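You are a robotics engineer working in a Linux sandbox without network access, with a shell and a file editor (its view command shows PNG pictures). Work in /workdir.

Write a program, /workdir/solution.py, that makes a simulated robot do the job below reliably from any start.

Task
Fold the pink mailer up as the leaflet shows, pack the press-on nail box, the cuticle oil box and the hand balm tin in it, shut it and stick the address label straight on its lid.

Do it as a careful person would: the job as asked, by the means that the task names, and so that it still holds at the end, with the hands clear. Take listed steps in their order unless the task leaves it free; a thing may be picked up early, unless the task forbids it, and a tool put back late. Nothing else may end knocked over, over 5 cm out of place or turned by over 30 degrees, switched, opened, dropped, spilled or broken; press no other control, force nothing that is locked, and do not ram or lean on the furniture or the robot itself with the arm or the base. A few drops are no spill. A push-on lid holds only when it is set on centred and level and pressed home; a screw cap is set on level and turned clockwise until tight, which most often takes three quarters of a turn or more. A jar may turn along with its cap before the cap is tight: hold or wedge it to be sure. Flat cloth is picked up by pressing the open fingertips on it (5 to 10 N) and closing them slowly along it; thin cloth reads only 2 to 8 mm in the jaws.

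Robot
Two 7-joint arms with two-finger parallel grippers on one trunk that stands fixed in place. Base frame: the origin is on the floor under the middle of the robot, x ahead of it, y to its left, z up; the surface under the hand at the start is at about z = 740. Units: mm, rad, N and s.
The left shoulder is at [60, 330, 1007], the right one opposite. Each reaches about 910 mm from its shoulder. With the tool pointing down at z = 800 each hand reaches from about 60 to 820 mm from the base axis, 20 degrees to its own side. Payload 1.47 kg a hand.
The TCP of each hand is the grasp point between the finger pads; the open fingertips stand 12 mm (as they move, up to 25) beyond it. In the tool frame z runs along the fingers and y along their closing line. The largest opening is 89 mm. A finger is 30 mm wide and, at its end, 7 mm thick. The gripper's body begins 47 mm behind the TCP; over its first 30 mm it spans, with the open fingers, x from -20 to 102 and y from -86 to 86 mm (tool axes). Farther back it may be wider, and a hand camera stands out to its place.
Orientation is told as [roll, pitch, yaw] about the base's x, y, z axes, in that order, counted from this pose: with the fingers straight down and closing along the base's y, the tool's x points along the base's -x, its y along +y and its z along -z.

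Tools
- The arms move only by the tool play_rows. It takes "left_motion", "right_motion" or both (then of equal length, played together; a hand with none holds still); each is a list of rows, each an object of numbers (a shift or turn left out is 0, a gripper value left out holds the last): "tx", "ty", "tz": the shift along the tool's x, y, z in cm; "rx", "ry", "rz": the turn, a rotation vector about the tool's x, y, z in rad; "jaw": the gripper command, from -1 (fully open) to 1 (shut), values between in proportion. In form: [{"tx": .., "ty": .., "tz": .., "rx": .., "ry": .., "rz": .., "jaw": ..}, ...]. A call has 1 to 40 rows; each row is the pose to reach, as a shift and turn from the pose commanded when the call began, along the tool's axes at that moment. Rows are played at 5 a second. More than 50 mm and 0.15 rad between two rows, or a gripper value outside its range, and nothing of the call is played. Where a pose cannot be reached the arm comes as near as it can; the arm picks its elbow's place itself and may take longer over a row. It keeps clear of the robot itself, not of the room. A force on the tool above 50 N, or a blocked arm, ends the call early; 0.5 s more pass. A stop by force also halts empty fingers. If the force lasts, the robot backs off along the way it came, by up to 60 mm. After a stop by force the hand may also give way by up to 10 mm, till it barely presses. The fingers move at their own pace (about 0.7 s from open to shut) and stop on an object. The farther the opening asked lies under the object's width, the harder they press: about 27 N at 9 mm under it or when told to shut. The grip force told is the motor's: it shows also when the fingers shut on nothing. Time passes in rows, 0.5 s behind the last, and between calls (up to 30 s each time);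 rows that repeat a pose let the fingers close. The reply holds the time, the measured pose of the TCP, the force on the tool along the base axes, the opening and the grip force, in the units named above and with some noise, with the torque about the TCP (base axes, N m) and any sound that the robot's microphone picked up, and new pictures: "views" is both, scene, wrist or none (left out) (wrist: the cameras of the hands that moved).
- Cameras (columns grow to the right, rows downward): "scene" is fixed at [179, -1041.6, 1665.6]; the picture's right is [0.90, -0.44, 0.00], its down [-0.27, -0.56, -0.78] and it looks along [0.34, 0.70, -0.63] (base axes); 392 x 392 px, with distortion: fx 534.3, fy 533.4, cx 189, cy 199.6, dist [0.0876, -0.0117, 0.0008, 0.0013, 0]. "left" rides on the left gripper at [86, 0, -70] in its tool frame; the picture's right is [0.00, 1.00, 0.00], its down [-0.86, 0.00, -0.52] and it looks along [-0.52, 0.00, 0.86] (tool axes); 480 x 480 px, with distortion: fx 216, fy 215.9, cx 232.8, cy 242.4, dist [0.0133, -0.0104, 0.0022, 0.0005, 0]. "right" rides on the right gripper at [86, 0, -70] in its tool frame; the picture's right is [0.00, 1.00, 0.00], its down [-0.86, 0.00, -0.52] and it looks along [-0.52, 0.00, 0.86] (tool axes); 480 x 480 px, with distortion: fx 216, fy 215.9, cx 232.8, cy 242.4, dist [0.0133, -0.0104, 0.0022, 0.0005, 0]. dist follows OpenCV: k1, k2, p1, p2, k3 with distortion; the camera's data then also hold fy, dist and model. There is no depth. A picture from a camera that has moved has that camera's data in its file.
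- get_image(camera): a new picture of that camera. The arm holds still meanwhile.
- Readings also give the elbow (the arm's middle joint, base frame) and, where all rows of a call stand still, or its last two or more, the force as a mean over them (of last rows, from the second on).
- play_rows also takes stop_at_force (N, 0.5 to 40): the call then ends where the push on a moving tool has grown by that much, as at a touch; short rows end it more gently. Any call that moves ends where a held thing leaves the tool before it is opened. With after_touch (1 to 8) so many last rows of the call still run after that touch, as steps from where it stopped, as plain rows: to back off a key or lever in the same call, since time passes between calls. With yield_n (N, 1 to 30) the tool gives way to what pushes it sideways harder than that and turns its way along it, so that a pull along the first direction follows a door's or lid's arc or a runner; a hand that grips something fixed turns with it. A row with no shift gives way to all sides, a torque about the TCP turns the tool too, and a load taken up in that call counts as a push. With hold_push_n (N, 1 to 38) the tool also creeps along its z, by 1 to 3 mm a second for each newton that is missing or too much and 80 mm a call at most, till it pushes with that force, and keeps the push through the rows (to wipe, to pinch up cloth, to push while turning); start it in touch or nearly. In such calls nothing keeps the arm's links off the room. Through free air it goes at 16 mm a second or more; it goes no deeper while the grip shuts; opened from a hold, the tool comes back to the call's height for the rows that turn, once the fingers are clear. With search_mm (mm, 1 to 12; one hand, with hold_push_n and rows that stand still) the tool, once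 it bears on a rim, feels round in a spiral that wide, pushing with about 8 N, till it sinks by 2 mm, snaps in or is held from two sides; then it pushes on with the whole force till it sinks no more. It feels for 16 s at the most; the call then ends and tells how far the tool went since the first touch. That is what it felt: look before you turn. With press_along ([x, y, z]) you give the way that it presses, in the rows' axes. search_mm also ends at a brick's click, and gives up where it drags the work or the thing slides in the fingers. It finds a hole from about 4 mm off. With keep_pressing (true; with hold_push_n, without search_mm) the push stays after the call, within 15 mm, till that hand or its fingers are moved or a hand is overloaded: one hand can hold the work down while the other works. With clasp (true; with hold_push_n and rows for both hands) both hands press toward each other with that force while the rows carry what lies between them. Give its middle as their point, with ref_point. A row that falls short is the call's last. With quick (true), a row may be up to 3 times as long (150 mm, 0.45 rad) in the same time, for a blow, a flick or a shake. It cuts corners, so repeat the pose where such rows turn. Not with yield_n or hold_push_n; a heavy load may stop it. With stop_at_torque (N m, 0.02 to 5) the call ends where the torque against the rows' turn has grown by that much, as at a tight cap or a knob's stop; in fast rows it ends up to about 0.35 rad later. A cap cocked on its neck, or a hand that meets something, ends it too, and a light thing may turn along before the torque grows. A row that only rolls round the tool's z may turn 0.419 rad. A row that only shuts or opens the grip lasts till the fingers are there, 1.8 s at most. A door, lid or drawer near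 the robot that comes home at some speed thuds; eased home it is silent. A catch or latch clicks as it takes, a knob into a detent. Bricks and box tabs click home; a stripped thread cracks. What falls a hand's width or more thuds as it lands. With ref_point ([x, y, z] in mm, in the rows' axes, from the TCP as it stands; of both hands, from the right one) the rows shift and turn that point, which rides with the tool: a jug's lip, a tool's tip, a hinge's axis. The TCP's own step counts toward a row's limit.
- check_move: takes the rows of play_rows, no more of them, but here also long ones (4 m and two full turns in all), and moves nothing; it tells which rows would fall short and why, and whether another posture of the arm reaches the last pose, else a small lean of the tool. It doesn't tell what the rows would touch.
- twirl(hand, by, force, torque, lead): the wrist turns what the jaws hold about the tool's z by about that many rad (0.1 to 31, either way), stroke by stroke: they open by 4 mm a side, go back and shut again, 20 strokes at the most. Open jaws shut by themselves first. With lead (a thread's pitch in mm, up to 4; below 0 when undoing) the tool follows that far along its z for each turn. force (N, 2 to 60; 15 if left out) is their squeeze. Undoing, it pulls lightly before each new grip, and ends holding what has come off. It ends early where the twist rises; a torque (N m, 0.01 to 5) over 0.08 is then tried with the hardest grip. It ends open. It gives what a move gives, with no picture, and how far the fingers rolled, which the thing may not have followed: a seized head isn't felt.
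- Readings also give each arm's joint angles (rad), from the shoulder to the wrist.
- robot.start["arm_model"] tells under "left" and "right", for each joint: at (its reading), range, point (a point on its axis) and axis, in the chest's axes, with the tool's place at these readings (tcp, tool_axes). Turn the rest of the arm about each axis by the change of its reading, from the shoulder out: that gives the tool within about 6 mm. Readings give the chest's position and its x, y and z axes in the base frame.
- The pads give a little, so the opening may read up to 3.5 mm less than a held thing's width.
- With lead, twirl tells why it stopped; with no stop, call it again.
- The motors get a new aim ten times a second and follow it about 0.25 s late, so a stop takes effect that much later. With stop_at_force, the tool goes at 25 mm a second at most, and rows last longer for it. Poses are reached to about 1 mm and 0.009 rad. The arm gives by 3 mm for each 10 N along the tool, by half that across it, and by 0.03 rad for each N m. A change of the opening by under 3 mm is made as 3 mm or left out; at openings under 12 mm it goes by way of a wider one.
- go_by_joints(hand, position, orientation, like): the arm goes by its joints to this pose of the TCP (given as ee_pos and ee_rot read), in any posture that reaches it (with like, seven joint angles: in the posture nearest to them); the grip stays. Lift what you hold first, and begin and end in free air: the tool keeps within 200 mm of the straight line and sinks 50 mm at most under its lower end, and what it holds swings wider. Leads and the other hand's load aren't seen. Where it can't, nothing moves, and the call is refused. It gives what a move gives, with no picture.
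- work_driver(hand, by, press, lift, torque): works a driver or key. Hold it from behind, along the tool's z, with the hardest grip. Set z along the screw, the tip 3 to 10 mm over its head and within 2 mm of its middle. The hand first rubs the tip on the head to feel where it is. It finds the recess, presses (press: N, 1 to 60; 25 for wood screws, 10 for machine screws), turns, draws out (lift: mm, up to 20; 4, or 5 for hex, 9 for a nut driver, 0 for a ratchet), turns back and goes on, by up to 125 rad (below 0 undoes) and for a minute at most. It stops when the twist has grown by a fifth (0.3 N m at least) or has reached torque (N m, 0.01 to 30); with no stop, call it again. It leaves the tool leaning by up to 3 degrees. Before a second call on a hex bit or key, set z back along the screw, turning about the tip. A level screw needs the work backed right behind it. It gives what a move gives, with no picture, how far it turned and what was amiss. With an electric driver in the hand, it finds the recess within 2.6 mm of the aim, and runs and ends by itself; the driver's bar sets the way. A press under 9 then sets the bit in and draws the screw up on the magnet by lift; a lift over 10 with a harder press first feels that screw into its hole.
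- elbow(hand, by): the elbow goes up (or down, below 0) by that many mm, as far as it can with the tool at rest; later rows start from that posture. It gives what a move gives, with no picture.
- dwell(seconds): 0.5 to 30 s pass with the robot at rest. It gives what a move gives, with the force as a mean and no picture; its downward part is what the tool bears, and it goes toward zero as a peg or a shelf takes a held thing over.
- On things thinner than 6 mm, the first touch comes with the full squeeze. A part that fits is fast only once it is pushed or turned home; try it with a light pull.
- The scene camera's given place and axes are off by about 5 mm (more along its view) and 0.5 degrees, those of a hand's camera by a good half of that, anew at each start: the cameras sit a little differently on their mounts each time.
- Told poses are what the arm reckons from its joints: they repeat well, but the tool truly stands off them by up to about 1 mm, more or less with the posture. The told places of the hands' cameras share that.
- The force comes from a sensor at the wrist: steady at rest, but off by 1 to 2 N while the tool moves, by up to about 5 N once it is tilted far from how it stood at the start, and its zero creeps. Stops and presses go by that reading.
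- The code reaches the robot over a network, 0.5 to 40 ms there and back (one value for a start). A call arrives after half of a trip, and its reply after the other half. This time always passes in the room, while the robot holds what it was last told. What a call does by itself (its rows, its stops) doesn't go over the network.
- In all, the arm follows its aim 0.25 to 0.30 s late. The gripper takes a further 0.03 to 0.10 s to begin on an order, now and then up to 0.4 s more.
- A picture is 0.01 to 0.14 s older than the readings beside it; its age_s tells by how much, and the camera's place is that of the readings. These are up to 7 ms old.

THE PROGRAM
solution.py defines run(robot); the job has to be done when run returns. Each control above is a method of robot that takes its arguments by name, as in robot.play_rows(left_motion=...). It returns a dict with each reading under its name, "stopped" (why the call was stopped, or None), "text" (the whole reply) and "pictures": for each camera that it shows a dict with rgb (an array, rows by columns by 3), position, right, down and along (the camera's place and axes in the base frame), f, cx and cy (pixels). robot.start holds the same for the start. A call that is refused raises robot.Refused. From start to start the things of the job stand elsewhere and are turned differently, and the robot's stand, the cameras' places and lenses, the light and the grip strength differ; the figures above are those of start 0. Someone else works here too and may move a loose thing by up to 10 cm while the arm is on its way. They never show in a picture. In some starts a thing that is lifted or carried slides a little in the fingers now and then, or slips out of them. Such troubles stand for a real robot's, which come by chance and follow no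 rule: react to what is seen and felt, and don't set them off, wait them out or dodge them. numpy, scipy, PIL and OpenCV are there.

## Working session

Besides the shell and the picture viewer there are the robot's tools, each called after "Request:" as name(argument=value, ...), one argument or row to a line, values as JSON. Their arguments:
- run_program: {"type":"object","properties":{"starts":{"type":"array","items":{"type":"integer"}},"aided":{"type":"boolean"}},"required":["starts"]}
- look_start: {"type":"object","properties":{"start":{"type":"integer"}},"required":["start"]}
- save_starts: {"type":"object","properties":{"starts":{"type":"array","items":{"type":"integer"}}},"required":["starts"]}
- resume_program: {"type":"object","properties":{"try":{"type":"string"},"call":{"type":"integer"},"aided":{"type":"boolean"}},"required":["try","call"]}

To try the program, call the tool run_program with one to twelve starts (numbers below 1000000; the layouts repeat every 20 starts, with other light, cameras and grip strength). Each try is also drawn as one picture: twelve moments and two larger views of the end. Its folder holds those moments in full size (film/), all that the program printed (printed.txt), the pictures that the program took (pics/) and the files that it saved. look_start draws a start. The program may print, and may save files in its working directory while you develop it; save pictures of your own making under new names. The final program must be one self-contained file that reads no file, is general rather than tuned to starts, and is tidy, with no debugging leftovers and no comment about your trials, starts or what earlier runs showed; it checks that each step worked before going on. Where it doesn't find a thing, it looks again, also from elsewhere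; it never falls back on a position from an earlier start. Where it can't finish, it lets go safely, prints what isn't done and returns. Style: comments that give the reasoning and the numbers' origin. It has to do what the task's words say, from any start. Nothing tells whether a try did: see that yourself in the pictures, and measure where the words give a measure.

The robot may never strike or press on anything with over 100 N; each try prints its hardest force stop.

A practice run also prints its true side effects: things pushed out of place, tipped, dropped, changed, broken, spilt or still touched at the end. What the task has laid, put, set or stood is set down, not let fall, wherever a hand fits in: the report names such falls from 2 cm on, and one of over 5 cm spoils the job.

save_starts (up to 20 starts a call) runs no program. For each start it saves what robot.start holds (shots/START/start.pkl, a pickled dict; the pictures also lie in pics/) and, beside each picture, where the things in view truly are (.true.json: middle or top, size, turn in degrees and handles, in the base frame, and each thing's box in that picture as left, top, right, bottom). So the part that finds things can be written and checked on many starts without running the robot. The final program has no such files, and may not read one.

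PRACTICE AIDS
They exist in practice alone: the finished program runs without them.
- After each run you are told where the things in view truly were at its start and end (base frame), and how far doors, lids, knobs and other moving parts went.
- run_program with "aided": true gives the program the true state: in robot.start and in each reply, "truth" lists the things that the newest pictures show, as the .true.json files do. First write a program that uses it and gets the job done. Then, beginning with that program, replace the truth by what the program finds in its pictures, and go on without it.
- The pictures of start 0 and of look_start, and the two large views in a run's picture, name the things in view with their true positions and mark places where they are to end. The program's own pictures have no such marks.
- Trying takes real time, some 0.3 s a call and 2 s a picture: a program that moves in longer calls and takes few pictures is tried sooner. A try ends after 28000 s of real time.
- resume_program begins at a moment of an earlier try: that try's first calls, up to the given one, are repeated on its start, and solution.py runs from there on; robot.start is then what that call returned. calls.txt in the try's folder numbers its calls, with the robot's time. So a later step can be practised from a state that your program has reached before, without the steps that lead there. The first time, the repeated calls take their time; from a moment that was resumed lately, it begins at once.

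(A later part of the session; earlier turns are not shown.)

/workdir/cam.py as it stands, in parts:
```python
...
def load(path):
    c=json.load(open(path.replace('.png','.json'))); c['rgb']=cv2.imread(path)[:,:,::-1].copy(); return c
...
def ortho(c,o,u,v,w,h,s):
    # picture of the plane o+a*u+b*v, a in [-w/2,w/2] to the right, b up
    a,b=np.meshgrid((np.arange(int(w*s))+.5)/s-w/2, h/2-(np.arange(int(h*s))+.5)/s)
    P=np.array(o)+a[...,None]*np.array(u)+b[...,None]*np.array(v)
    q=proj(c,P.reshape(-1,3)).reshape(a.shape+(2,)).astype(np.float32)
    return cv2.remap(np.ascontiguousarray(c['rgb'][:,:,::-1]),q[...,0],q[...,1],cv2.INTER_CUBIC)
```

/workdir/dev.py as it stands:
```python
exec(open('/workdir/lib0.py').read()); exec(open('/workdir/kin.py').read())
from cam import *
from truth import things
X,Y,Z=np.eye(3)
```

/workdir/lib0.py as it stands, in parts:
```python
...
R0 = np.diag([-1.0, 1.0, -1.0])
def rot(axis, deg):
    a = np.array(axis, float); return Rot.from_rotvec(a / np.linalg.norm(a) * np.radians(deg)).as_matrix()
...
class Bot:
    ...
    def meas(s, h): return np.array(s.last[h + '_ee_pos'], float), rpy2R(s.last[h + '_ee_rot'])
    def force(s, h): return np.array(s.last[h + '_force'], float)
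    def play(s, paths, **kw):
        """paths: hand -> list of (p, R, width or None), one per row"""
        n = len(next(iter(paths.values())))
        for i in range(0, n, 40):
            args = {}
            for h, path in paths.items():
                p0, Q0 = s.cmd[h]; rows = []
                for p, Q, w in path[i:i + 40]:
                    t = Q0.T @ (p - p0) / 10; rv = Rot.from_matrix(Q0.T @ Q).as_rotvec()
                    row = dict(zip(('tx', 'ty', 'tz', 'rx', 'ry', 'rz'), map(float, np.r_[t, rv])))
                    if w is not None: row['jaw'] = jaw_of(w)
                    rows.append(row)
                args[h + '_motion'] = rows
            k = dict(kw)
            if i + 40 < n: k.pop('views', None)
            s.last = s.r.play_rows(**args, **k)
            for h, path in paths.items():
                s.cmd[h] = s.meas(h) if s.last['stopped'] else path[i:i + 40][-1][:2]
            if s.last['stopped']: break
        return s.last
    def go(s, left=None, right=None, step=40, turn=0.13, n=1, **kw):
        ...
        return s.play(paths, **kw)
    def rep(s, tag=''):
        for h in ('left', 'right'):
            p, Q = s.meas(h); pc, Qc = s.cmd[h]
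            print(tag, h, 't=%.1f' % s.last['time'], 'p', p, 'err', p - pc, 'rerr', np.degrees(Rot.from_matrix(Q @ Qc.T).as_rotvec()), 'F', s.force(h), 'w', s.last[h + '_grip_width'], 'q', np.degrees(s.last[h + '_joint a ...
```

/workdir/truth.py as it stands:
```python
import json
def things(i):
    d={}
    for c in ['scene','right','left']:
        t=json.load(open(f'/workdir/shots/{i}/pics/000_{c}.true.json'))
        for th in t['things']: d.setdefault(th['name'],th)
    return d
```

View /workdir/v/a.png

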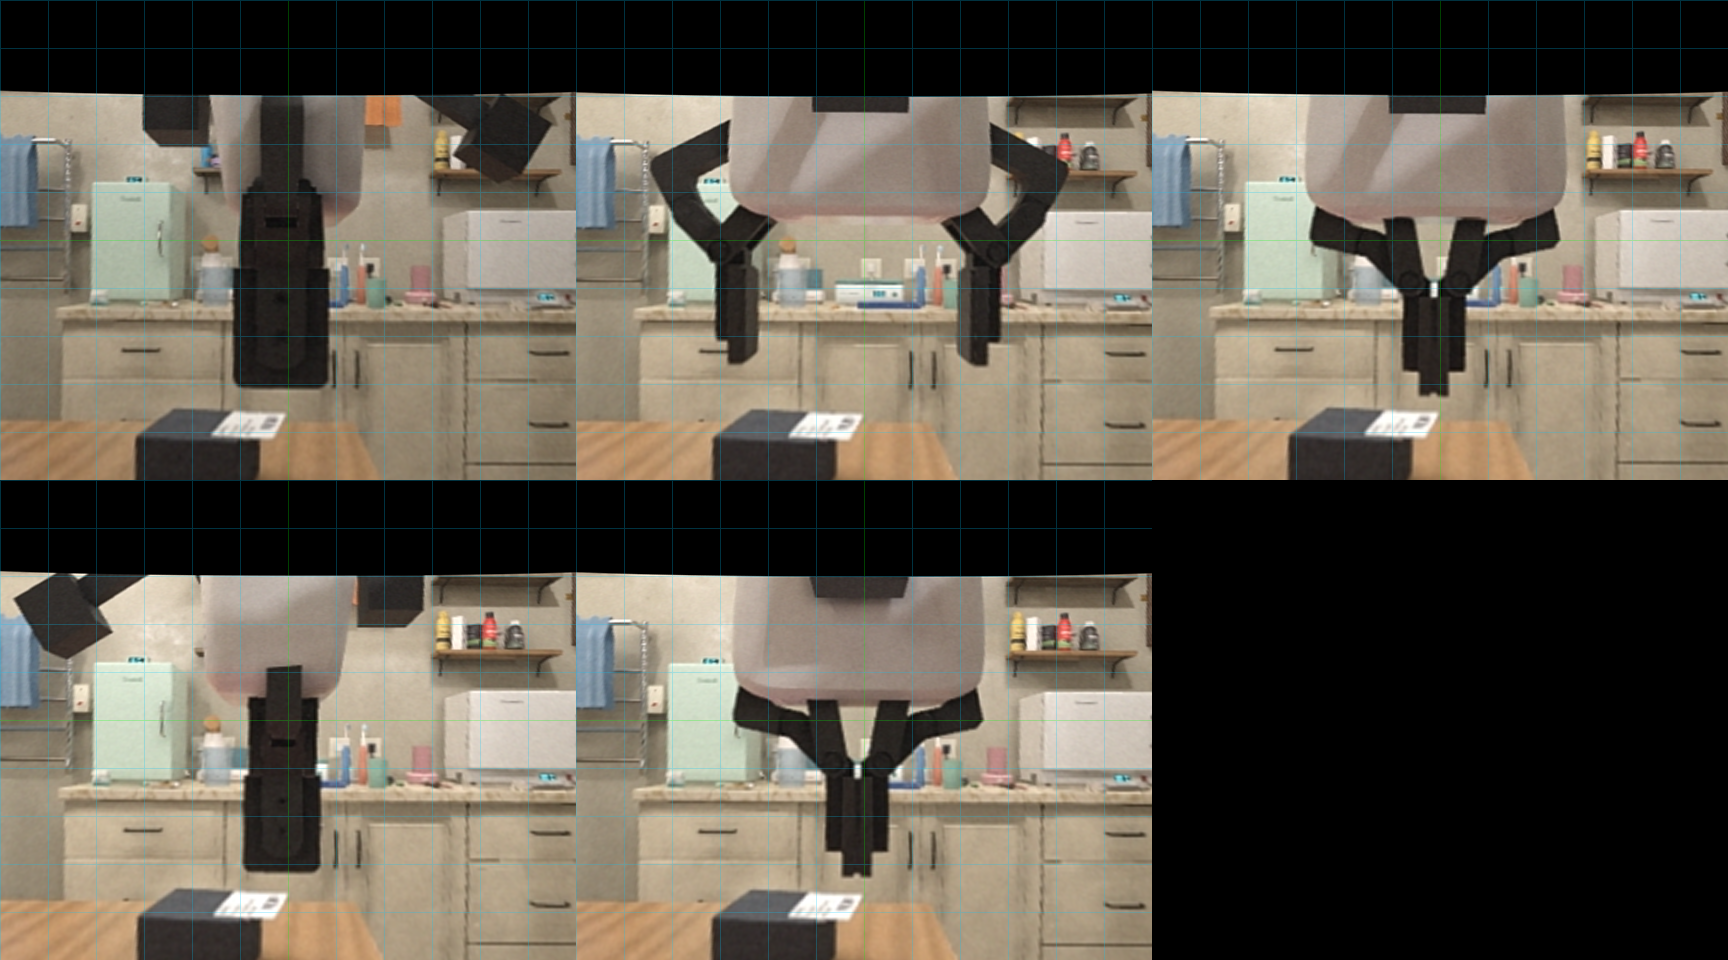

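View /workdir/v/b.png

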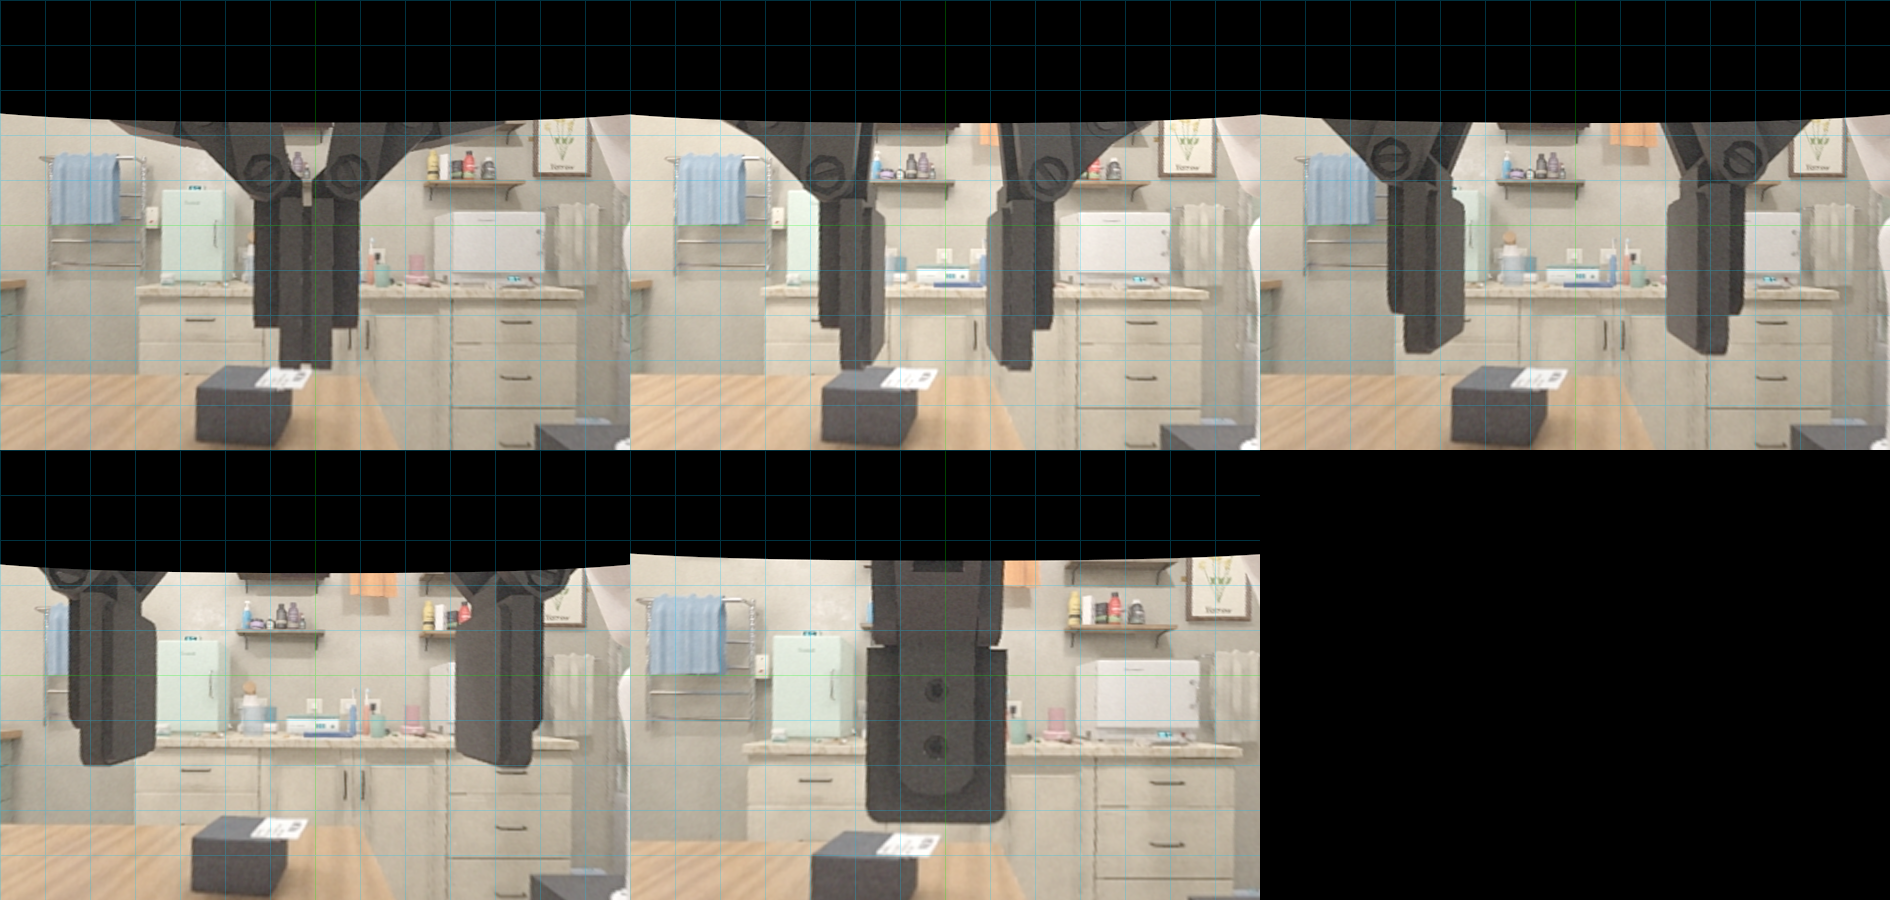

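```bash
cd /workdir; cat >> lib0.py <<'E'
X, Y, Z = np.eye(3)
def tipz(w): return 25.0 - 58.8 + np.sqrt(58.8 ** 2 - (w / 2 - 8) ** 2)
def short(r):
    ls = [l for l in r['text'].split('\n') if not l.startswith(('time', 'left_', 'right_', 'chest', 'left joints allow', 'right joints allow'))]
    return ' | '.join(l[:170] for l in ls)
def angles(r):
    return ' '.join('%s=%.0f' % (''.join(w[0] for w in t['name'].split()[2:]).upper(), t['now']) for t in sorted(r.get('truth', []), key=lambda t: t['name']) if 'now' in t)
PIV = {'right outer wall': (98.2, 0), 'left outer wall': (-98.2, 0), 'front wall': (0, -59), 'back wall': (0, 59)}
def truth_frame(r):
    d = {t['name']: t for t in r['truth']}
    m = d['pink mailer']; a = np.radians(m['yaw']); c = np.array(m['centre'][:2] + [740.0])
    return c, rot(Z, m['yaw'])
E
python3 - <<'E'
s=open('/workdir/lib0.py').read()
s=s.replace("s.cmd[h] = s.meas(h) if s.last['stopped'] else path[i:i + 40][-1][:2]\n","s.cmd[h] = s.meas(h) if s.last['stopped'] or 'short by' in s.last['text'] else path[i:i + 40][-1][:2]\n            if short(s.last): print('   !', short(s.last))\n")
open('/workdir/lib0.py','w').write(s)
E
cat > m_survey.py <<'E'
def run(robot):
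    b = Bot(robot)
    c, M = truth_frame(robot.start)
    W=lambda u,v,w: c+M@np.array([u,v,w],float)
    B=M@rot(Z,90)@R0   # tool down, camera to the front, closing along u
    b.go(left=([400,400,1000],R0,0))
    for u,v in [(0,-50),(130,-50),(0,130)]:
        b.go(right=(W(u,v+40,130),B,89),views='wrist')
    b.go(right=(W(0,50,260),B,89),views='wrist')
    b.go(right=([720,-330,900],rot(Z,-90)@R0,0))
    for ax,a in [(Y,15),(Y,30),(Y,45),(Y,60),(Y,-30),(X,-15),(X,-30),(X,15),(X,30)]:
        Q=rot(ax,-a)@rot(Z,-90)@R0
        if ax is Y and a<0: tip=np.array([420,-560,740.])
        else: tip=np.array([720,-300,740.])
        if ax is Y and a<0: continue
        p=tip-Q[:,2]*24.5
        b.go(right=(p+Z*25,Q,0))
        r=b.go(right=(p-Z*5,None),step=1,stop_at_force=2)
        pm,Qm=b.meas('right')
        print('TOUCH',ax,a,'down in tool',np.round(Qm.T@-Z*100),'support',round(pm[2]-740,1),b.force('right'))
        b.go(right=(p+Z*35,None,0))
E
cat lib0.py m_survey.py > solution.py
```

```text
(no output)
```

Request:
run_program(
  starts=[0],
  aided=true,
)

```text
start 0: the program ran to its end; ended at 75 s after 30 calls; force stops 0; side effects: none; picture: runs/004_start0/film.png
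truly, at the start (base frame, mm): pink mailer middle [543.0, -113.0, 741.0], turned -74.0 degrees; press-on nail box middle [511.0, 213.0, 748.0], turned -100.0 degrees; pink mailer inside top [546.0, -112.0, 743.0], turned -74.0 degrees; cuticle oil box middle [623.0, 210.0, 750.0], turned 48.0 degrees; hand balm tin middle [696.0, 126.0, 749.0], turned -86.0 degrees; address label middle [532.0, -436.0, 815.0], turned -99.0 degrees; pink mailer right outer wall middle [579.0, -236.0, 741.0], turned to -0.0 degrees (shut 90.0, open 0.0); pink mailer right front ear middle [493.0, -254.0, 741.0], turned to -0.0 degrees (shut 90.0, open 0.0); pink mailer right wall top middle [588.0, -267.0, 741.0], turned to 0.0 degrees (shut 90.0, open 0.0); pink mailer right inner wall middle [597.0, -298.0, 741.0], turned to 0.0 degrees (shut 90.0, open 0.0); pink mailer right back ear middle [660.0, -205.0, 741.0], turned to 0.0 degrees (shut 90.0, open 0.0); pink mailer front wall middle [458.0, -138.0, 741.0], turned to 0.0 degrees (shut 90.0, open 0.0); label feeder middle [583.0, -443.0, 777.0], turned -99.0 degrees; pink mailer back wall middle [628.0, -88.0, 741.0], turned to -0.0 degrees (shut 90.0, open 0.0); pink mailer left inner wall middle [488.0, 72.0, 741.0], turned to 0.0 degrees (shut 90.0, open 0.0); pink mailer left wall top middle [497.0, 41.0, 741.0], turned to 0.0 degrees (shut 90.0, open 0.0)
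truly, at the end (base frame, mm): pink mailer middle [543.0, -113.0, 741.0], turned -74.0 degrees; press-on nail box middle [511.0, 213.0, 748.0], turned -100.0 degrees; pink mailer inside top [546.0, -112.0, 743.0], turned -74.0 degrees; cuticle oil box middle [623.0, 210.0, 750.0], turned 48.0 degrees; hand balm tin middle [696.0, 126.0, 749.0], turned -86.0 degrees; address label middle [532.0, -436.0, 815.0], turned -99.0 degrees; pink mailer right back ear middle [660.0, -205.0, 741.0], turned to 0.0 degrees (shut 90.0, open 0.0); pink mailer right lid wing middle [743.0, -168.0, 741.0], turned to 0.0 degrees (shut 90.0, open 0.0); pink mailer right inner wall middle [597.0, -298.0, 741.0], turned to 0.0 degrees (shut 90.0, open 0.0); pink mailer right wall top middle [588.0, -267.0, 741.0], turned to -0.0 degrees (shut 90.0, open 0.0); pink mailer right outer wall middle [579.0, -236.0, 742.0], turned to 0.0 degrees (shut 90.0, open 0.0); label feeder middle [583.0, -443.0, 777.0], turned -99.0 degrees; pink mailer back wall middle [628.0, -88.0, 741.0], turned to -0.0 degrees (shut 90.0, open 0.0); pink mailer lid middle [711.0, -64.0, 741.0], turned to 0.0 degrees (shut 90.0, open 0.0); pink mailer right front ear middle [493.0, -254.0, 741.0], turned to -0.0 degrees (shut 90.0, open 0.0); pink mailer tuck flap middle [791.0, -40.0, 741.0], turned to 0.0 degrees (shut 90.0, open 0.0)
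truly, parts that move: pink mailer right outer wall turns from 90 (shut) to 0 (open) degrees: -0 at the start, -0 to -0 on the way, 0 at the end; pink mailer right front ear turns from 90 (shut) to 0 (open) degrees: -0 at the start, -0 to -0 on the way, -0 at the end; pink mailer right wall top turns from 90 (shut) to 0 (open) degrees: 0 at the start, 0 to 0 on the way, -0 at the end; pink mailer right inner wall turns from 90 (shut) to 0 (open) degrees: 0 at the start, 0 to 0 on the way, 0 at the end; pink mailer right back ear turns from 90 (shut) to 0 (open) degrees: 0 at the start, 0 to 0 on the way, 0 at the end; pink mailer front wall turns from 90 (shut) to 0 (open) degrees: 0 at the start, 0 to 0 on the way, 0 at the end; pink mailer back wall turns from 90 (shut) to 0 (open) degrees: -0 at the start, -0 to -0 on the way, -0 at the end; pink mailer left inner wall turns from 90 (shut) to 0 (open) degrees: 0 at the start, 0 to 0 on the way, 0 at the end
   ! stopped in row 27 (right hand): the force on the tool changed by as much as was asked; the commanded pose now lies on the row's line, as far along as the tool got
TOUCH [0. 1. 0.] 15 down in tool [ -0. -26.  97.] support 24.4 [ 0.  -0.1  0.8]
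   ! stopped in row 25 (right hand): the force on the tool changed by as much as was asked; the commanded pose now lies on the row's line, as far along as the tool got
TOUCH [0. 1. 0.] 30 down in tool [  0. -50.  87.] support 23.3 [ 0.6 -0.2  0.6]
   ! stopped in row 24 (right hand): the force on the tool changed by as much as was asked; the commanded pose now lies on the row's line, as far along as the tool got
TOUCH [0. 1. 0.] 45 down in tool [  0. -71.  71.] support 20.8 [0.1 0.  0.3]
   ! stopped in row 11 (right hand): the force on the tool changed by as much as was asked; the commanded pose now lies on the row's line, as far along as the tool got
TOUCH [0. 1. 0.] 60 down in tool [  0. -87.  50.] support 28.1 [ 0.  -0.3  0.1]
   ! stopped in row 23 (right hand): the force on the tool changed by as much as was asked; the commanded pose now lies on the row's line, as far along as the tool got
TOUCH [1. 0. 0.] -15 down in tool [-26.  -0.  97.] support 27.3 [ 0.3 -0.3  0.4]
   ! stopped in row 21 (right hand): the force on the tool changed by as much as was asked; the commanded pose now lies on the row's line, as far along as the tool got
TOUCH [1. 0. 0.] -30 down in tool [-50.   0.  87.] support 28.7 [ 0.2 -0.1  0.5]
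   ! stopped in row 23 (right hand): the force on the tool changed by as much as was asked; the commanded pose now lies on the row's line, as far along as the tool got
TOUCH [1. 0. 0.] 15 down in tool [26. -0. 97.] support 27.3 [ 0.2 -0.1  0.4]
   ! stopped in row 20 (right hand): the force on the tool changed by as much as was asked; the commanded pose now lies on the row's line, as far along as the tool got
TOUCH [1. 0. 0.] 30 down in tool [50. -0. 87.] support 28.3 [-0.1 -0.3  0.6]
```

```bash
cd /workdir; python3 - <<'E'
exec(open('dev.py').read())
import glob
fs=sorted(glob.glob('runs/004_start0/pics/*_right.png'))[1:]
print(fs)
c0=np.array([543,-113,742.5]); M=rot(Z,-74)
def grid(im,o,w,h,s,step):
    g=im.copy()
    for a in range(-300,301,step):
        x=int((a-o[0]+w/2)*s); cv2.line(g,(x,0),(x,im.shape[0]),(0,255,0) if a==0 else (255,200,0),1); cv2.putText(im,str(a),(x+2,12),0,.4,(0,0,0)); cv2.putText(g,str(a),(x+2,12),0,.4,(0,0,0))
        y=int((h/2-a+o[1])*s); cv2.line(g,(0,y),(im.shape[1],y),(0,255,0) if a==0 else (255,200,0),1); cv2.putText(im,str(a),(2,y-2),0,.4,(0,0,0)); cv2.putText(g,str(a),(2,y-2),0,.4,(0,0,0))
    return cv2.addWeighted(im,.8,g,.2,0)
out=[]
for f,o in [(fs[1],(115,-10)),(fs[2],(40,185))]:
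    c=load(f); out.append(grid(ortho(c,c0+M@[o[0],o[1],0],M[:,0],M[:,1],240,240,4),o,240,240,4,20))
cv2.imwrite('v/a.png',np.hstack(out))
E
```

```text
['runs/004_start0/pics/002_right.png', 'runs/004_start0/pics/003_right.png', 'runs/004_start0/pics/005_right.png', 'runs/004_start0/pics/006_right.png']
```

View /workdir/v/a.png

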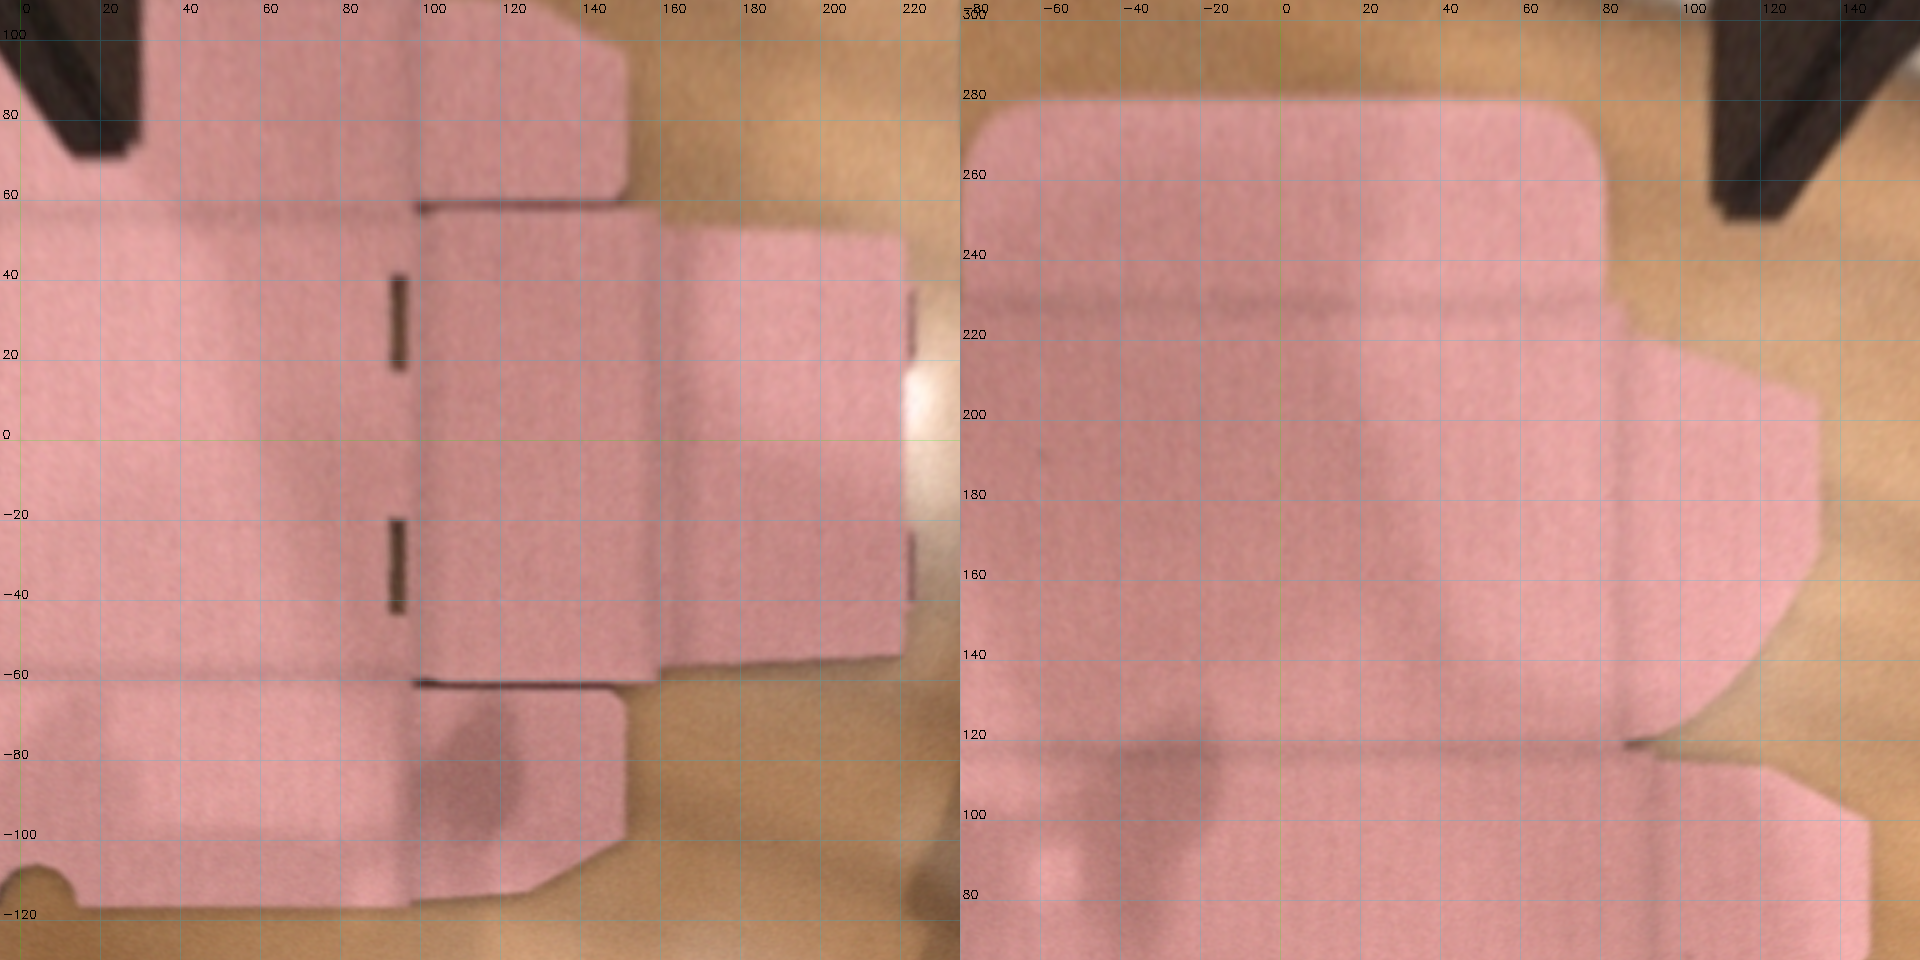

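```bash
cd /workdir; cat > m_exp.py <<'E'
def run(robot):
    b = Bot(robot)
    c, M = truth_frame(robot.start)
    W=lambda u,v,w: c+M@np.array([u,v,w],float)
    U,V=M[:,0],M[:,1]
    B=M@rot(Z,90)@R0   # tool down, camera to the front, closing along u
    def T(tip,Q,w=0): return (tip-Q[:,2]*(tipz(w)-0.5),Q,w)
    def look(tag,cam='scene'):
        r=robot.get_image(camera=cam); print(tag,angles(r),'FR',M.T@b.force('right'),'FL',M.T@b.force('left'), [ (t['centre'],t['yaw'],t['tilt']) for t in r['truth'] if t['name']=='pink mailer'])
    b.go(left=([450,250,950],rot(Z,90)@B,0),right=([420,-300,950],rot(Z,-90)@B,0))
    QL=rot(V,-25)@rot(Z,179)@B
    b.go(left=T(W(-15,20,60),QL)); b.rep()
    b.go(left=T(W(-15,20,12),QL))
    b.go(left=T(W(-15,20,-5),QL),step=1,stop_at_force=3); b.rep()
    p,Q=b.cmd['left']
    b.go(left=(p-Z*3.5,Q),n=4); b.rep()
    QR=rot(Z,-90)@B
    b.go(right=T(W(35,-132,60),QR)); b.rep()
    b.go(right=T(W(35,-132,8),QR))
    b.go(right=T(W(35,-132,-5),QR),step=1,stop_at_force=2); b.rep()
    p,Q=b.cmd['right']
    b.go(right=(p+Z*0.3,Q))
    b.go(right=(p+Z*0.3+V*15,Q),step=1,stop_at_force=3); b.rep()
    p,Q=b.cmd['right']; print('edge',M.T@(p-c))
    p0=p+V*1.0
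    b.go(right=(p0,Q),n=3); look('pre')
    L=58.6
    def at(a,inw=0):
        a=np.radians(a); return p0+V*(L-(L-inw)*np.cos(a))+Z*(L-inw)*np.sin(a)
    for a0,a1 in [(0,6),(6,15),(15,30),(30,45)]:
        b.play({'right':[(at(a,min(a/15,2)),Q,0) for a in np.linspace(a0,a1,6)[1:]]}); look('arc %d'%a1)
    b.go(right=(at(45,-25),Q)); look('released')
E
cat lib0.py m_exp.py > solution.py
```

```text
(no output)
```

Request:
run_program(
  starts=[0],
  aided=true,
)

```text
start 0: the program ran to its end; ended at 29 s after 22 calls; force stops 0; side effects: nail mailer is still touched; picture: runs/005_start0/film.png
truly, at the start (base frame, mm): pink mailer middle [543.0, -113.0, 741.0], turned -74.0 degrees; press-on nail box middle [511.0, 213.0, 748.0], turned -100.0 degrees; pink mailer inside top [546.0, -112.0, 743.0], turned -74.0 degrees; cuticle oil box middle [623.0, 210.0, 750.0], turned 48.0 degrees; hand balm tin middle [696.0, 126.0, 749.0], turned -86.0 degrees; address label middle [532.0, -436.0, 815.0], turned -99.0 degrees; pink mailer right outer wall middle [579.0, -236.0, 741.0], turned to -0.0 degrees (shut 90.0, open 0.0); pink mailer right front ear middle [493.0, -254.0, 741.0], turned to -0.0 degrees (shut 90.0, open 0.0); pink mailer right wall top middle [588.0, -267.0, 741.0], turned to 0.0 degrees (shut 90.0, open 0.0); pink mailer right inner wall middle [597.0, -298.0, 741.0], turned to 0.0 degrees (shut 90.0, open 0.0); pink mailer right back ear middle [660.0, -205.0, 741.0], turned to 0.0 degrees (shut 90.0, open 0.0); pink mailer front wall middle [458.0, -138.0, 741.0], turned to 0.0 degrees (shut 90.0, open 0.0); label feeder middle [583.0, -443.0, 777.0], turned -99.0 degrees; pink mailer back wall middle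 [628.0, -88.0, 741.0], turned to -0.0 degrees (shut 90.0, open 0.0); pink mailer left inner wall middle [488.0, 72.0, 741.0], turned to 0.0 degrees (shut 90.0, open 0.0); pink mailer left wall top middle [497.0, 41.0, 741.0], turned to 0.0 degrees (shut 90.0, open 0.0)
truly, at the end (base frame, mm): pink mailer middle [546.0, -112.0, 741.0], turned -73.0 degrees; press-on nail box middle [511.0, 213.0, 748.0], turned -100.0 degrees; pink mailer inside top [550.0, -111.0, 743.0], turned -73.0 degrees; cuticle oil box middle [623.0, 210.0, 750.0], turned 48.0 degrees; hand balm tin middle [696.0, 126.0, 749.0], turned -86.0 degrees; address label middle [532.0, -436.0, 815.0], turned -99.0 degrees; pink mailer back wall middle [631.0, -87.0, 741.0], turned to -0.0 degrees (shut 90.0, open 0.0); pink mailer front wall middle [461.0, -137.0, 742.0], turned to 0.0 degrees (shut 90.0, open 0.0); pink mailer left outer wall middle [509.0, 10.0, 742.0], turned to 0.0 degrees (shut 90.0, open 0.0); pink mailer left back ear middle [595.0, 29.0, 742.0], turned to 0.0 degrees (shut 90.0, open 0.0); pink mailer right front ear middle [497.0, -253.0, 742.0], turned to 0.0 degrees (shut 90.0, open 0.0); pink mailer left wall top middle [500.0, 42.0, 742.0], turned to -0.0 degrees (shut 90.0, open 0.0); pink mailer left front ear middle [428.0, -21.0, 742.0], turned to 0.0 degrees (shut 90.0, open 0.0); pink mailer right outer wall middle [582.0, -235.0, 742.0], turned to 0.0 degrees (shut 90.0, open 0.0); pink mailer lid middle [714.0, -62.0, 741.0], turned to 0.0 degrees (shut 90.0, open 0.0); pink mailer right back ear middle [664.0, -203.0, 742.0], turned to 0.0 degrees (shut 90.0, open 0.0)
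truly, parts that move: pink mailer right outer wall turns from 90 (shut) to 0 (open) degrees: -0 at the start, -0 to -0 on the way, 0 at the end; pink mailer right front ear turns from 90 (shut) to 0 (open) degrees: -0 at the start, -0 to -0 on the way, 0 at the end; pink mailer right wall top turns from 90 (shut) to 0 (open) degrees: 0 at the start, 0 to 0 on the way, 0 at the end; pink mailer right inner wall turns from 90 (shut) to 0 (open) degrees: 0 at the start, 0 to 0 on the way, 0 at the end; pink mailer right back ear turns from 90 (shut) to 0 (open) degrees: 0 at the start, 0 to 0 on the way, 0 at the end; pink mailer front wall turns from 90 (shut) to 0 (open) degrees: 0 at the start, 0 to 0 on the way, 0 at the end; pink mailer back wall turns from 90 (shut) to 0 (open) degrees: -0 at the start, -0 to -0 on the way, -0 at the end; pink mailer left inner wall turns from 90 (shut) to 0 (open) degrees: 0 at the start, 0 to 0 on the way, -0 at the end
1 -0.  -0. ] F [ 0.2 -0.3  0.2] w 0.0 q [-93.   0. 115. 144.  -0.  37. -84.] None
   ! stopped in row 11 (right hand): the force on the tool changed by as much as was asked; the commanded pose now lies on the row's line, as far along as the tool got
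 left t=16.9 p [555.7 -83.7 767.1] err [ 0.2 -0.3  3.4] rerr [-0.2 -0.1 -0.1] F [ 0.4 -0.5  0.7] w 0.0 q [ 44.  40.  -6. 102.  47.  24.  14.] stopped in row 11 (right hand): the force on the tool changed by as much as was asked; the commanded pose now lies on the row's line, as far along as the tool got
 right t=16.9 p [ 426.3 -182.6  764.5] err [0. 0. 0.] rerr [0. 0. 0.] F [0.  0.  0.3] w 0.0 q [-104.  -16.  129.  144.   27.   28. -104.] stopped in row 11 (right hand): the force on the tool changed by as much as was asked; the commanded pose now lies on the row's line, as far along as the tool got
   ! stopped in row 11 (right hand): the force on the tool changed by as much as was asked; the commanded pose now lies on the row's line, as far along as the tool got
 left t=20.5 p [555.8 -83.6 767.3] err [ 0.3 -0.2  3.6] rerr [-0.2 -0.1 -0.1] F [-0.1 -0.7  0.4] w 0.0 q [ 44.  40.  -6. 102.  47.  25.  14.] stopped in row 11 (right hand): the force on the tool changed by as much as was asked; the commanded pose now lies on the row's line, as far along as the tool got
 right t=20.5 p [ 434.7 -180.7  764.6] err [0. 0. 0.] rerr [0. 0. 0.] F [ 0.4 -0.2  0.1] w 0.0 q [-105.  -18.  130.  142.   29.   29. -105.] stopped in row 11 (right hand): the force on the tool changed by as much as was asked; the commanded pose now lies on the row's line, as far along as the tool got
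edge [  35.2 -122.8   24.6]
pre BW=-0 FW=0 LBE=0 LFE=0 LOW=0 LWT=0 L=0 RBE=0 RFE=0 ROW=0 FR [0.2 0.3 0.1] FL [ 0.8  0.1 -0.1] [([546.0, -112.0, 741.0], -73.0, 0)]
arc 6 BW=-0 FW=0 LBE=0 LFE=0 LOW=0 LWT=0 L=0 RBE=0 RFE=0 ROW=0 FR [ 0.1  0.3 -0.3] FL [ 0.6  0.  -0.1] [([546.0, -112.0, 742.0], -73.0, 0)]
arc 15 BW=-0 FW=0 LBE=0 LFE=0 LOW=0 LWT=-0 L=0 RBE=0 RFE=0 ROW=0 FR [0.4 0.2 0. ] FL [ 0.7  0.3 -0.1] [([546.0, -112.0, 742.0], -73.0, 0)]
arc 30 BW=-0 FW=0 LBE=0 LFE=0 LOW=0 LWT=-0 L=0 RBE=0 RFE=0 ROW=0 FR [0.2 0.4 0.2] FL [ 0.9  0.1 -0.1] [([546.0, -112.0, 741.0], -73.0, 0)]
arc 45 BW=-0 FW=0 LBE=0 LFE=0 LOW=0 LWT=-0 L=0 RBE=0 RFE=0 ROW=0 FR [ 0.1 -0.1 -0.2] FL [ 0.7 -0.  -0.2] [([546.0, -112.0, 741.0], -73.0, 0)]
released BW=-0 FW=0 LBE=0 LFE=0 LOW=0 LWT=-0 L=0 RBE=0 RFE=0 ROW=0 FR [ 0.6  0.3 -0.4] FL [ 0.7  0.1 -0.3] [([546.0, -112.0, 741.0], -73.0, 0)]
```

```bash
cd /workdir; cut -c1-200 runs/005_start0/printed.txt | head -22
```

```text
 left t=6.8 p [555.1 -83.4 821.9] err [-0.2 -0.1  0.2] rerr [ 0.   0.  -0.1] F [-0.1 -0.6 -0.2] w 0.0 q [ 47.  33. -10. 103.  42.  30.  19.] None
 right t=6.8 p [ 420.2 -300.3  950. ] err [ 0.2 -0.3  0. ] rerr [ 0.1 -0.2  0.1] F [ 0.3 -0.1  0.1] w 0.0 q [-118.   33.  130.  139.  -27.   66.  -78.] None
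   ! stopped in row 10 (left hand): the force on the tool changed by as much as was asked; the commanded pose now lies on the row's line, as far along as the tool got
 left t=10.5 p [555.5 -83.4 767.2] err [0. 0. 0.] rerr [0. 0. 0.] F [ 0.3 -0.7  0.3] w 0.0 q [ 44.  40.  -6. 102.  47.  25.  14.] stopped in row 10 (left hand): the force on the tool changed by as muc
 right t=10.5 p [ 420.3 -300.3  950. ] err [ 0.3 -0.3  0. ] rerr [ 0.1 -0.2  0.1] F [ 0.5 -0.2  0.2] w 0.0 q [-118.   33.  130.  139.  -27.   66.  -78.] stopped in row 10 (left hand): the force on the
 left t=11.8 p [555.6 -83.5 766.7] err [ 0.1 -0.1  3. ] rerr [-0.1  0.  -0.1] F [-1.2  0.8  4.6] w 0.0 q [ 44.  40.  -6. 102.  47.  25.  14.] None
 right t=11.8 p [ 420.2 -300.3  950. ] err [ 0.2 -0.3  0. ] rerr [ 0.1 -0.2  0.1] F [ 0.4 -0.3  0.1] w 0.0 q [-118.   33.  130.  139.  -27.   66.  -78.] None
 left t=13.3 p [555.8 -83.8 766.8] err [ 0.3 -0.4  3.1] rerr [-0.1  0.  -0.1] F [-0.3 -0.7  3.6] w 0.0 q [ 44.  40.  -6. 102.  47.  25.  14.] None
 right t=13.3 p [ 426.4 -183.9  824.5] err [ 0.6 -0.9  0.5] rerr [-0.1 -0.  -0. ] F [ 0.2 -0.3  0.2] w 0.0 q [-93.   0. 115. 144.  -0.  37. -84.] None
   ! stopped in row 11 (right hand): the force on the tool changed by as much as was asked; the commanded pose now lies on the row's line, as far along as the tool got
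 left t=16.9 p [555.7 -83.7 767.1] err [ 0.2 -0.3  3.4] rerr [-0.2 -0.1 -0.1] F [ 0.4 -0.5  0.7] w 0.0 q [ 44.  40.  -6. 102.  47.  24.  14.] stopped in row 11 (right hand): the force on the tool chan
 right t=16.9 p [ 426.3 -182.6  764.5] err [0. 0. 0.] rerr [0. 0. 0.] F [0.  0.  0.3] w 0.0 q [-104.  -16.  129.  144.   27.   28. -104.] stopped in row 11 (right hand): the force on the tool changed 
   ! stopped in row 11 (right hand): the force on the tool changed by as much as was asked; the commanded pose now lies on the row's line, as far along as the tool got
 left t=20.5 p [555.8 -83.6 767.3] err [ 0.3 -0.2  3.6] rerr [-0.2 -0.1 -0.1] F [-0.1 -0.7  0.4] w 0.0 q [ 44.  40.  -6. 102.  47.  25.  14.] stopped in row 11 (right hand): the force on the tool chan
 right t=20.5 p [ 434.7 -180.7  764.6] err [0. 0. 0.] rerr [0. 0. 0.] F [ 0.4 -0.2  0.1] w 0.0 q [-105.  -18.  130.  142.   29.   29. -105.] stopped in row 11 (right hand): the force on the tool chang
edge [  35.2 -122.8   24.6]
pre BW=-0 FW=0 LBE=0 LFE=0 LOW=0 LWT=0 L=0 RBE=0 RFE=0 ROW=0 FR [0.2 0.3 0.1] FL [ 0.8  0.1 -0.1] [([546.0, -112.0, 741.0], -73.0, 0)]
arc 6 BW=-0 FW=0 LBE=0 LFE=0 LOW=0 LWT=0 L=0 RBE=0 RFE=0 ROW=0 FR [ 0.1  0.3 -0.3] FL [ 0.6  0.  -0.1] [([546.0, -112.0, 742.0], -73.0, 0)]
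arc 15 BW=-0 FW=0 LBE=0 LFE=0 LOW=0 LWT=-0 L=0 RBE=0 RFE=0 ROW=0 FR [0.4 0.2 0. ] FL [ 0.7  0.3 -0.1] [([546.0, -112.0, 742.0], -73.0, 0)]
arc 30 BW=-0 FW=0 LBE=0 LFE=0 LOW=0 LWT=-0 L=0 RBE=0 RFE=0 ROW=0 FR [0.2 0.4 0.2] FL [ 0.9  0.1 -0.1] [([546.0, -112.0, 741.0], -73.0, 0)]
arc 45 BW=-0 FW=0 LBE=0 LFE=0 LOW=0 LWT=-0 L=0 RBE=0 RFE=0 ROW=0 FR [ 0.1 -0.1 -0.2] FL [ 0.7 -0.  -0.2] [([546.0, -112.0, 741.0], -73.0, 0)]
released BW=-0 FW=0 LBE=0 LFE=0 LOW=0 LWT=-0 L=0 RBE=0 RFE=0 ROW=0 FR [ 0.6  0.3 -0.4] FL [ 0.7  0.1 -0.3] [([546.0, -112.0, 741.0], -73.0, 0)]
```

```bash
cd /workdir; python3 - <<'E'
s=open('/workdir/lib0.py').read()
s=s.replace("if short(s.last): print('   !', short(s.last))","if short(s.last) and 'changed by as much as was asked' not in short(s.last): print('   !', short(s.last))")
s=s.replace("""    def rep(s, tag=''):
        for h in ('left', 'right'):""","""    def press(s, h, n, d=(0, 0, -1), rows=6, keep=True):
        p, Q = s.cmd[h]
        s.last = s.r.play_rows(**{h + '_motion': [{}] * rows}, hold_push_n=n, press_along=list(map(float, Q.T @ np.array(d, float))), keep_pressing=keep)
        if short(s.last): print('   !', short(s.last))
        s.cmd[h] = s.meas(h)
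    def rep(s, tag='', hands=('left', 'right')):
        for h in hands:""")
s=s.replace(", s.last['stopped'])",")")
open('/workdir/lib0.py','w').write(s)
s=open('/workdir/m_exp.py').read()
s=s.replace("""    b.go(left=T(W(-15,20,-5),QL),step=1,stop_at_force=3); b.rep()
    p,Q=b.cmd['left']
    b.go(left=(p-Z*3.5,Q),n=4); b.rep()
""","""    b.go(left=T(W(-15,20,5),QL)); b.press('left',15,rows=10); b.rep()
""")
open('/workdir/m_exp.py','w').write(s)
E
cat lib0.py m_exp.py > solution.py
```

```text
(no output)
```

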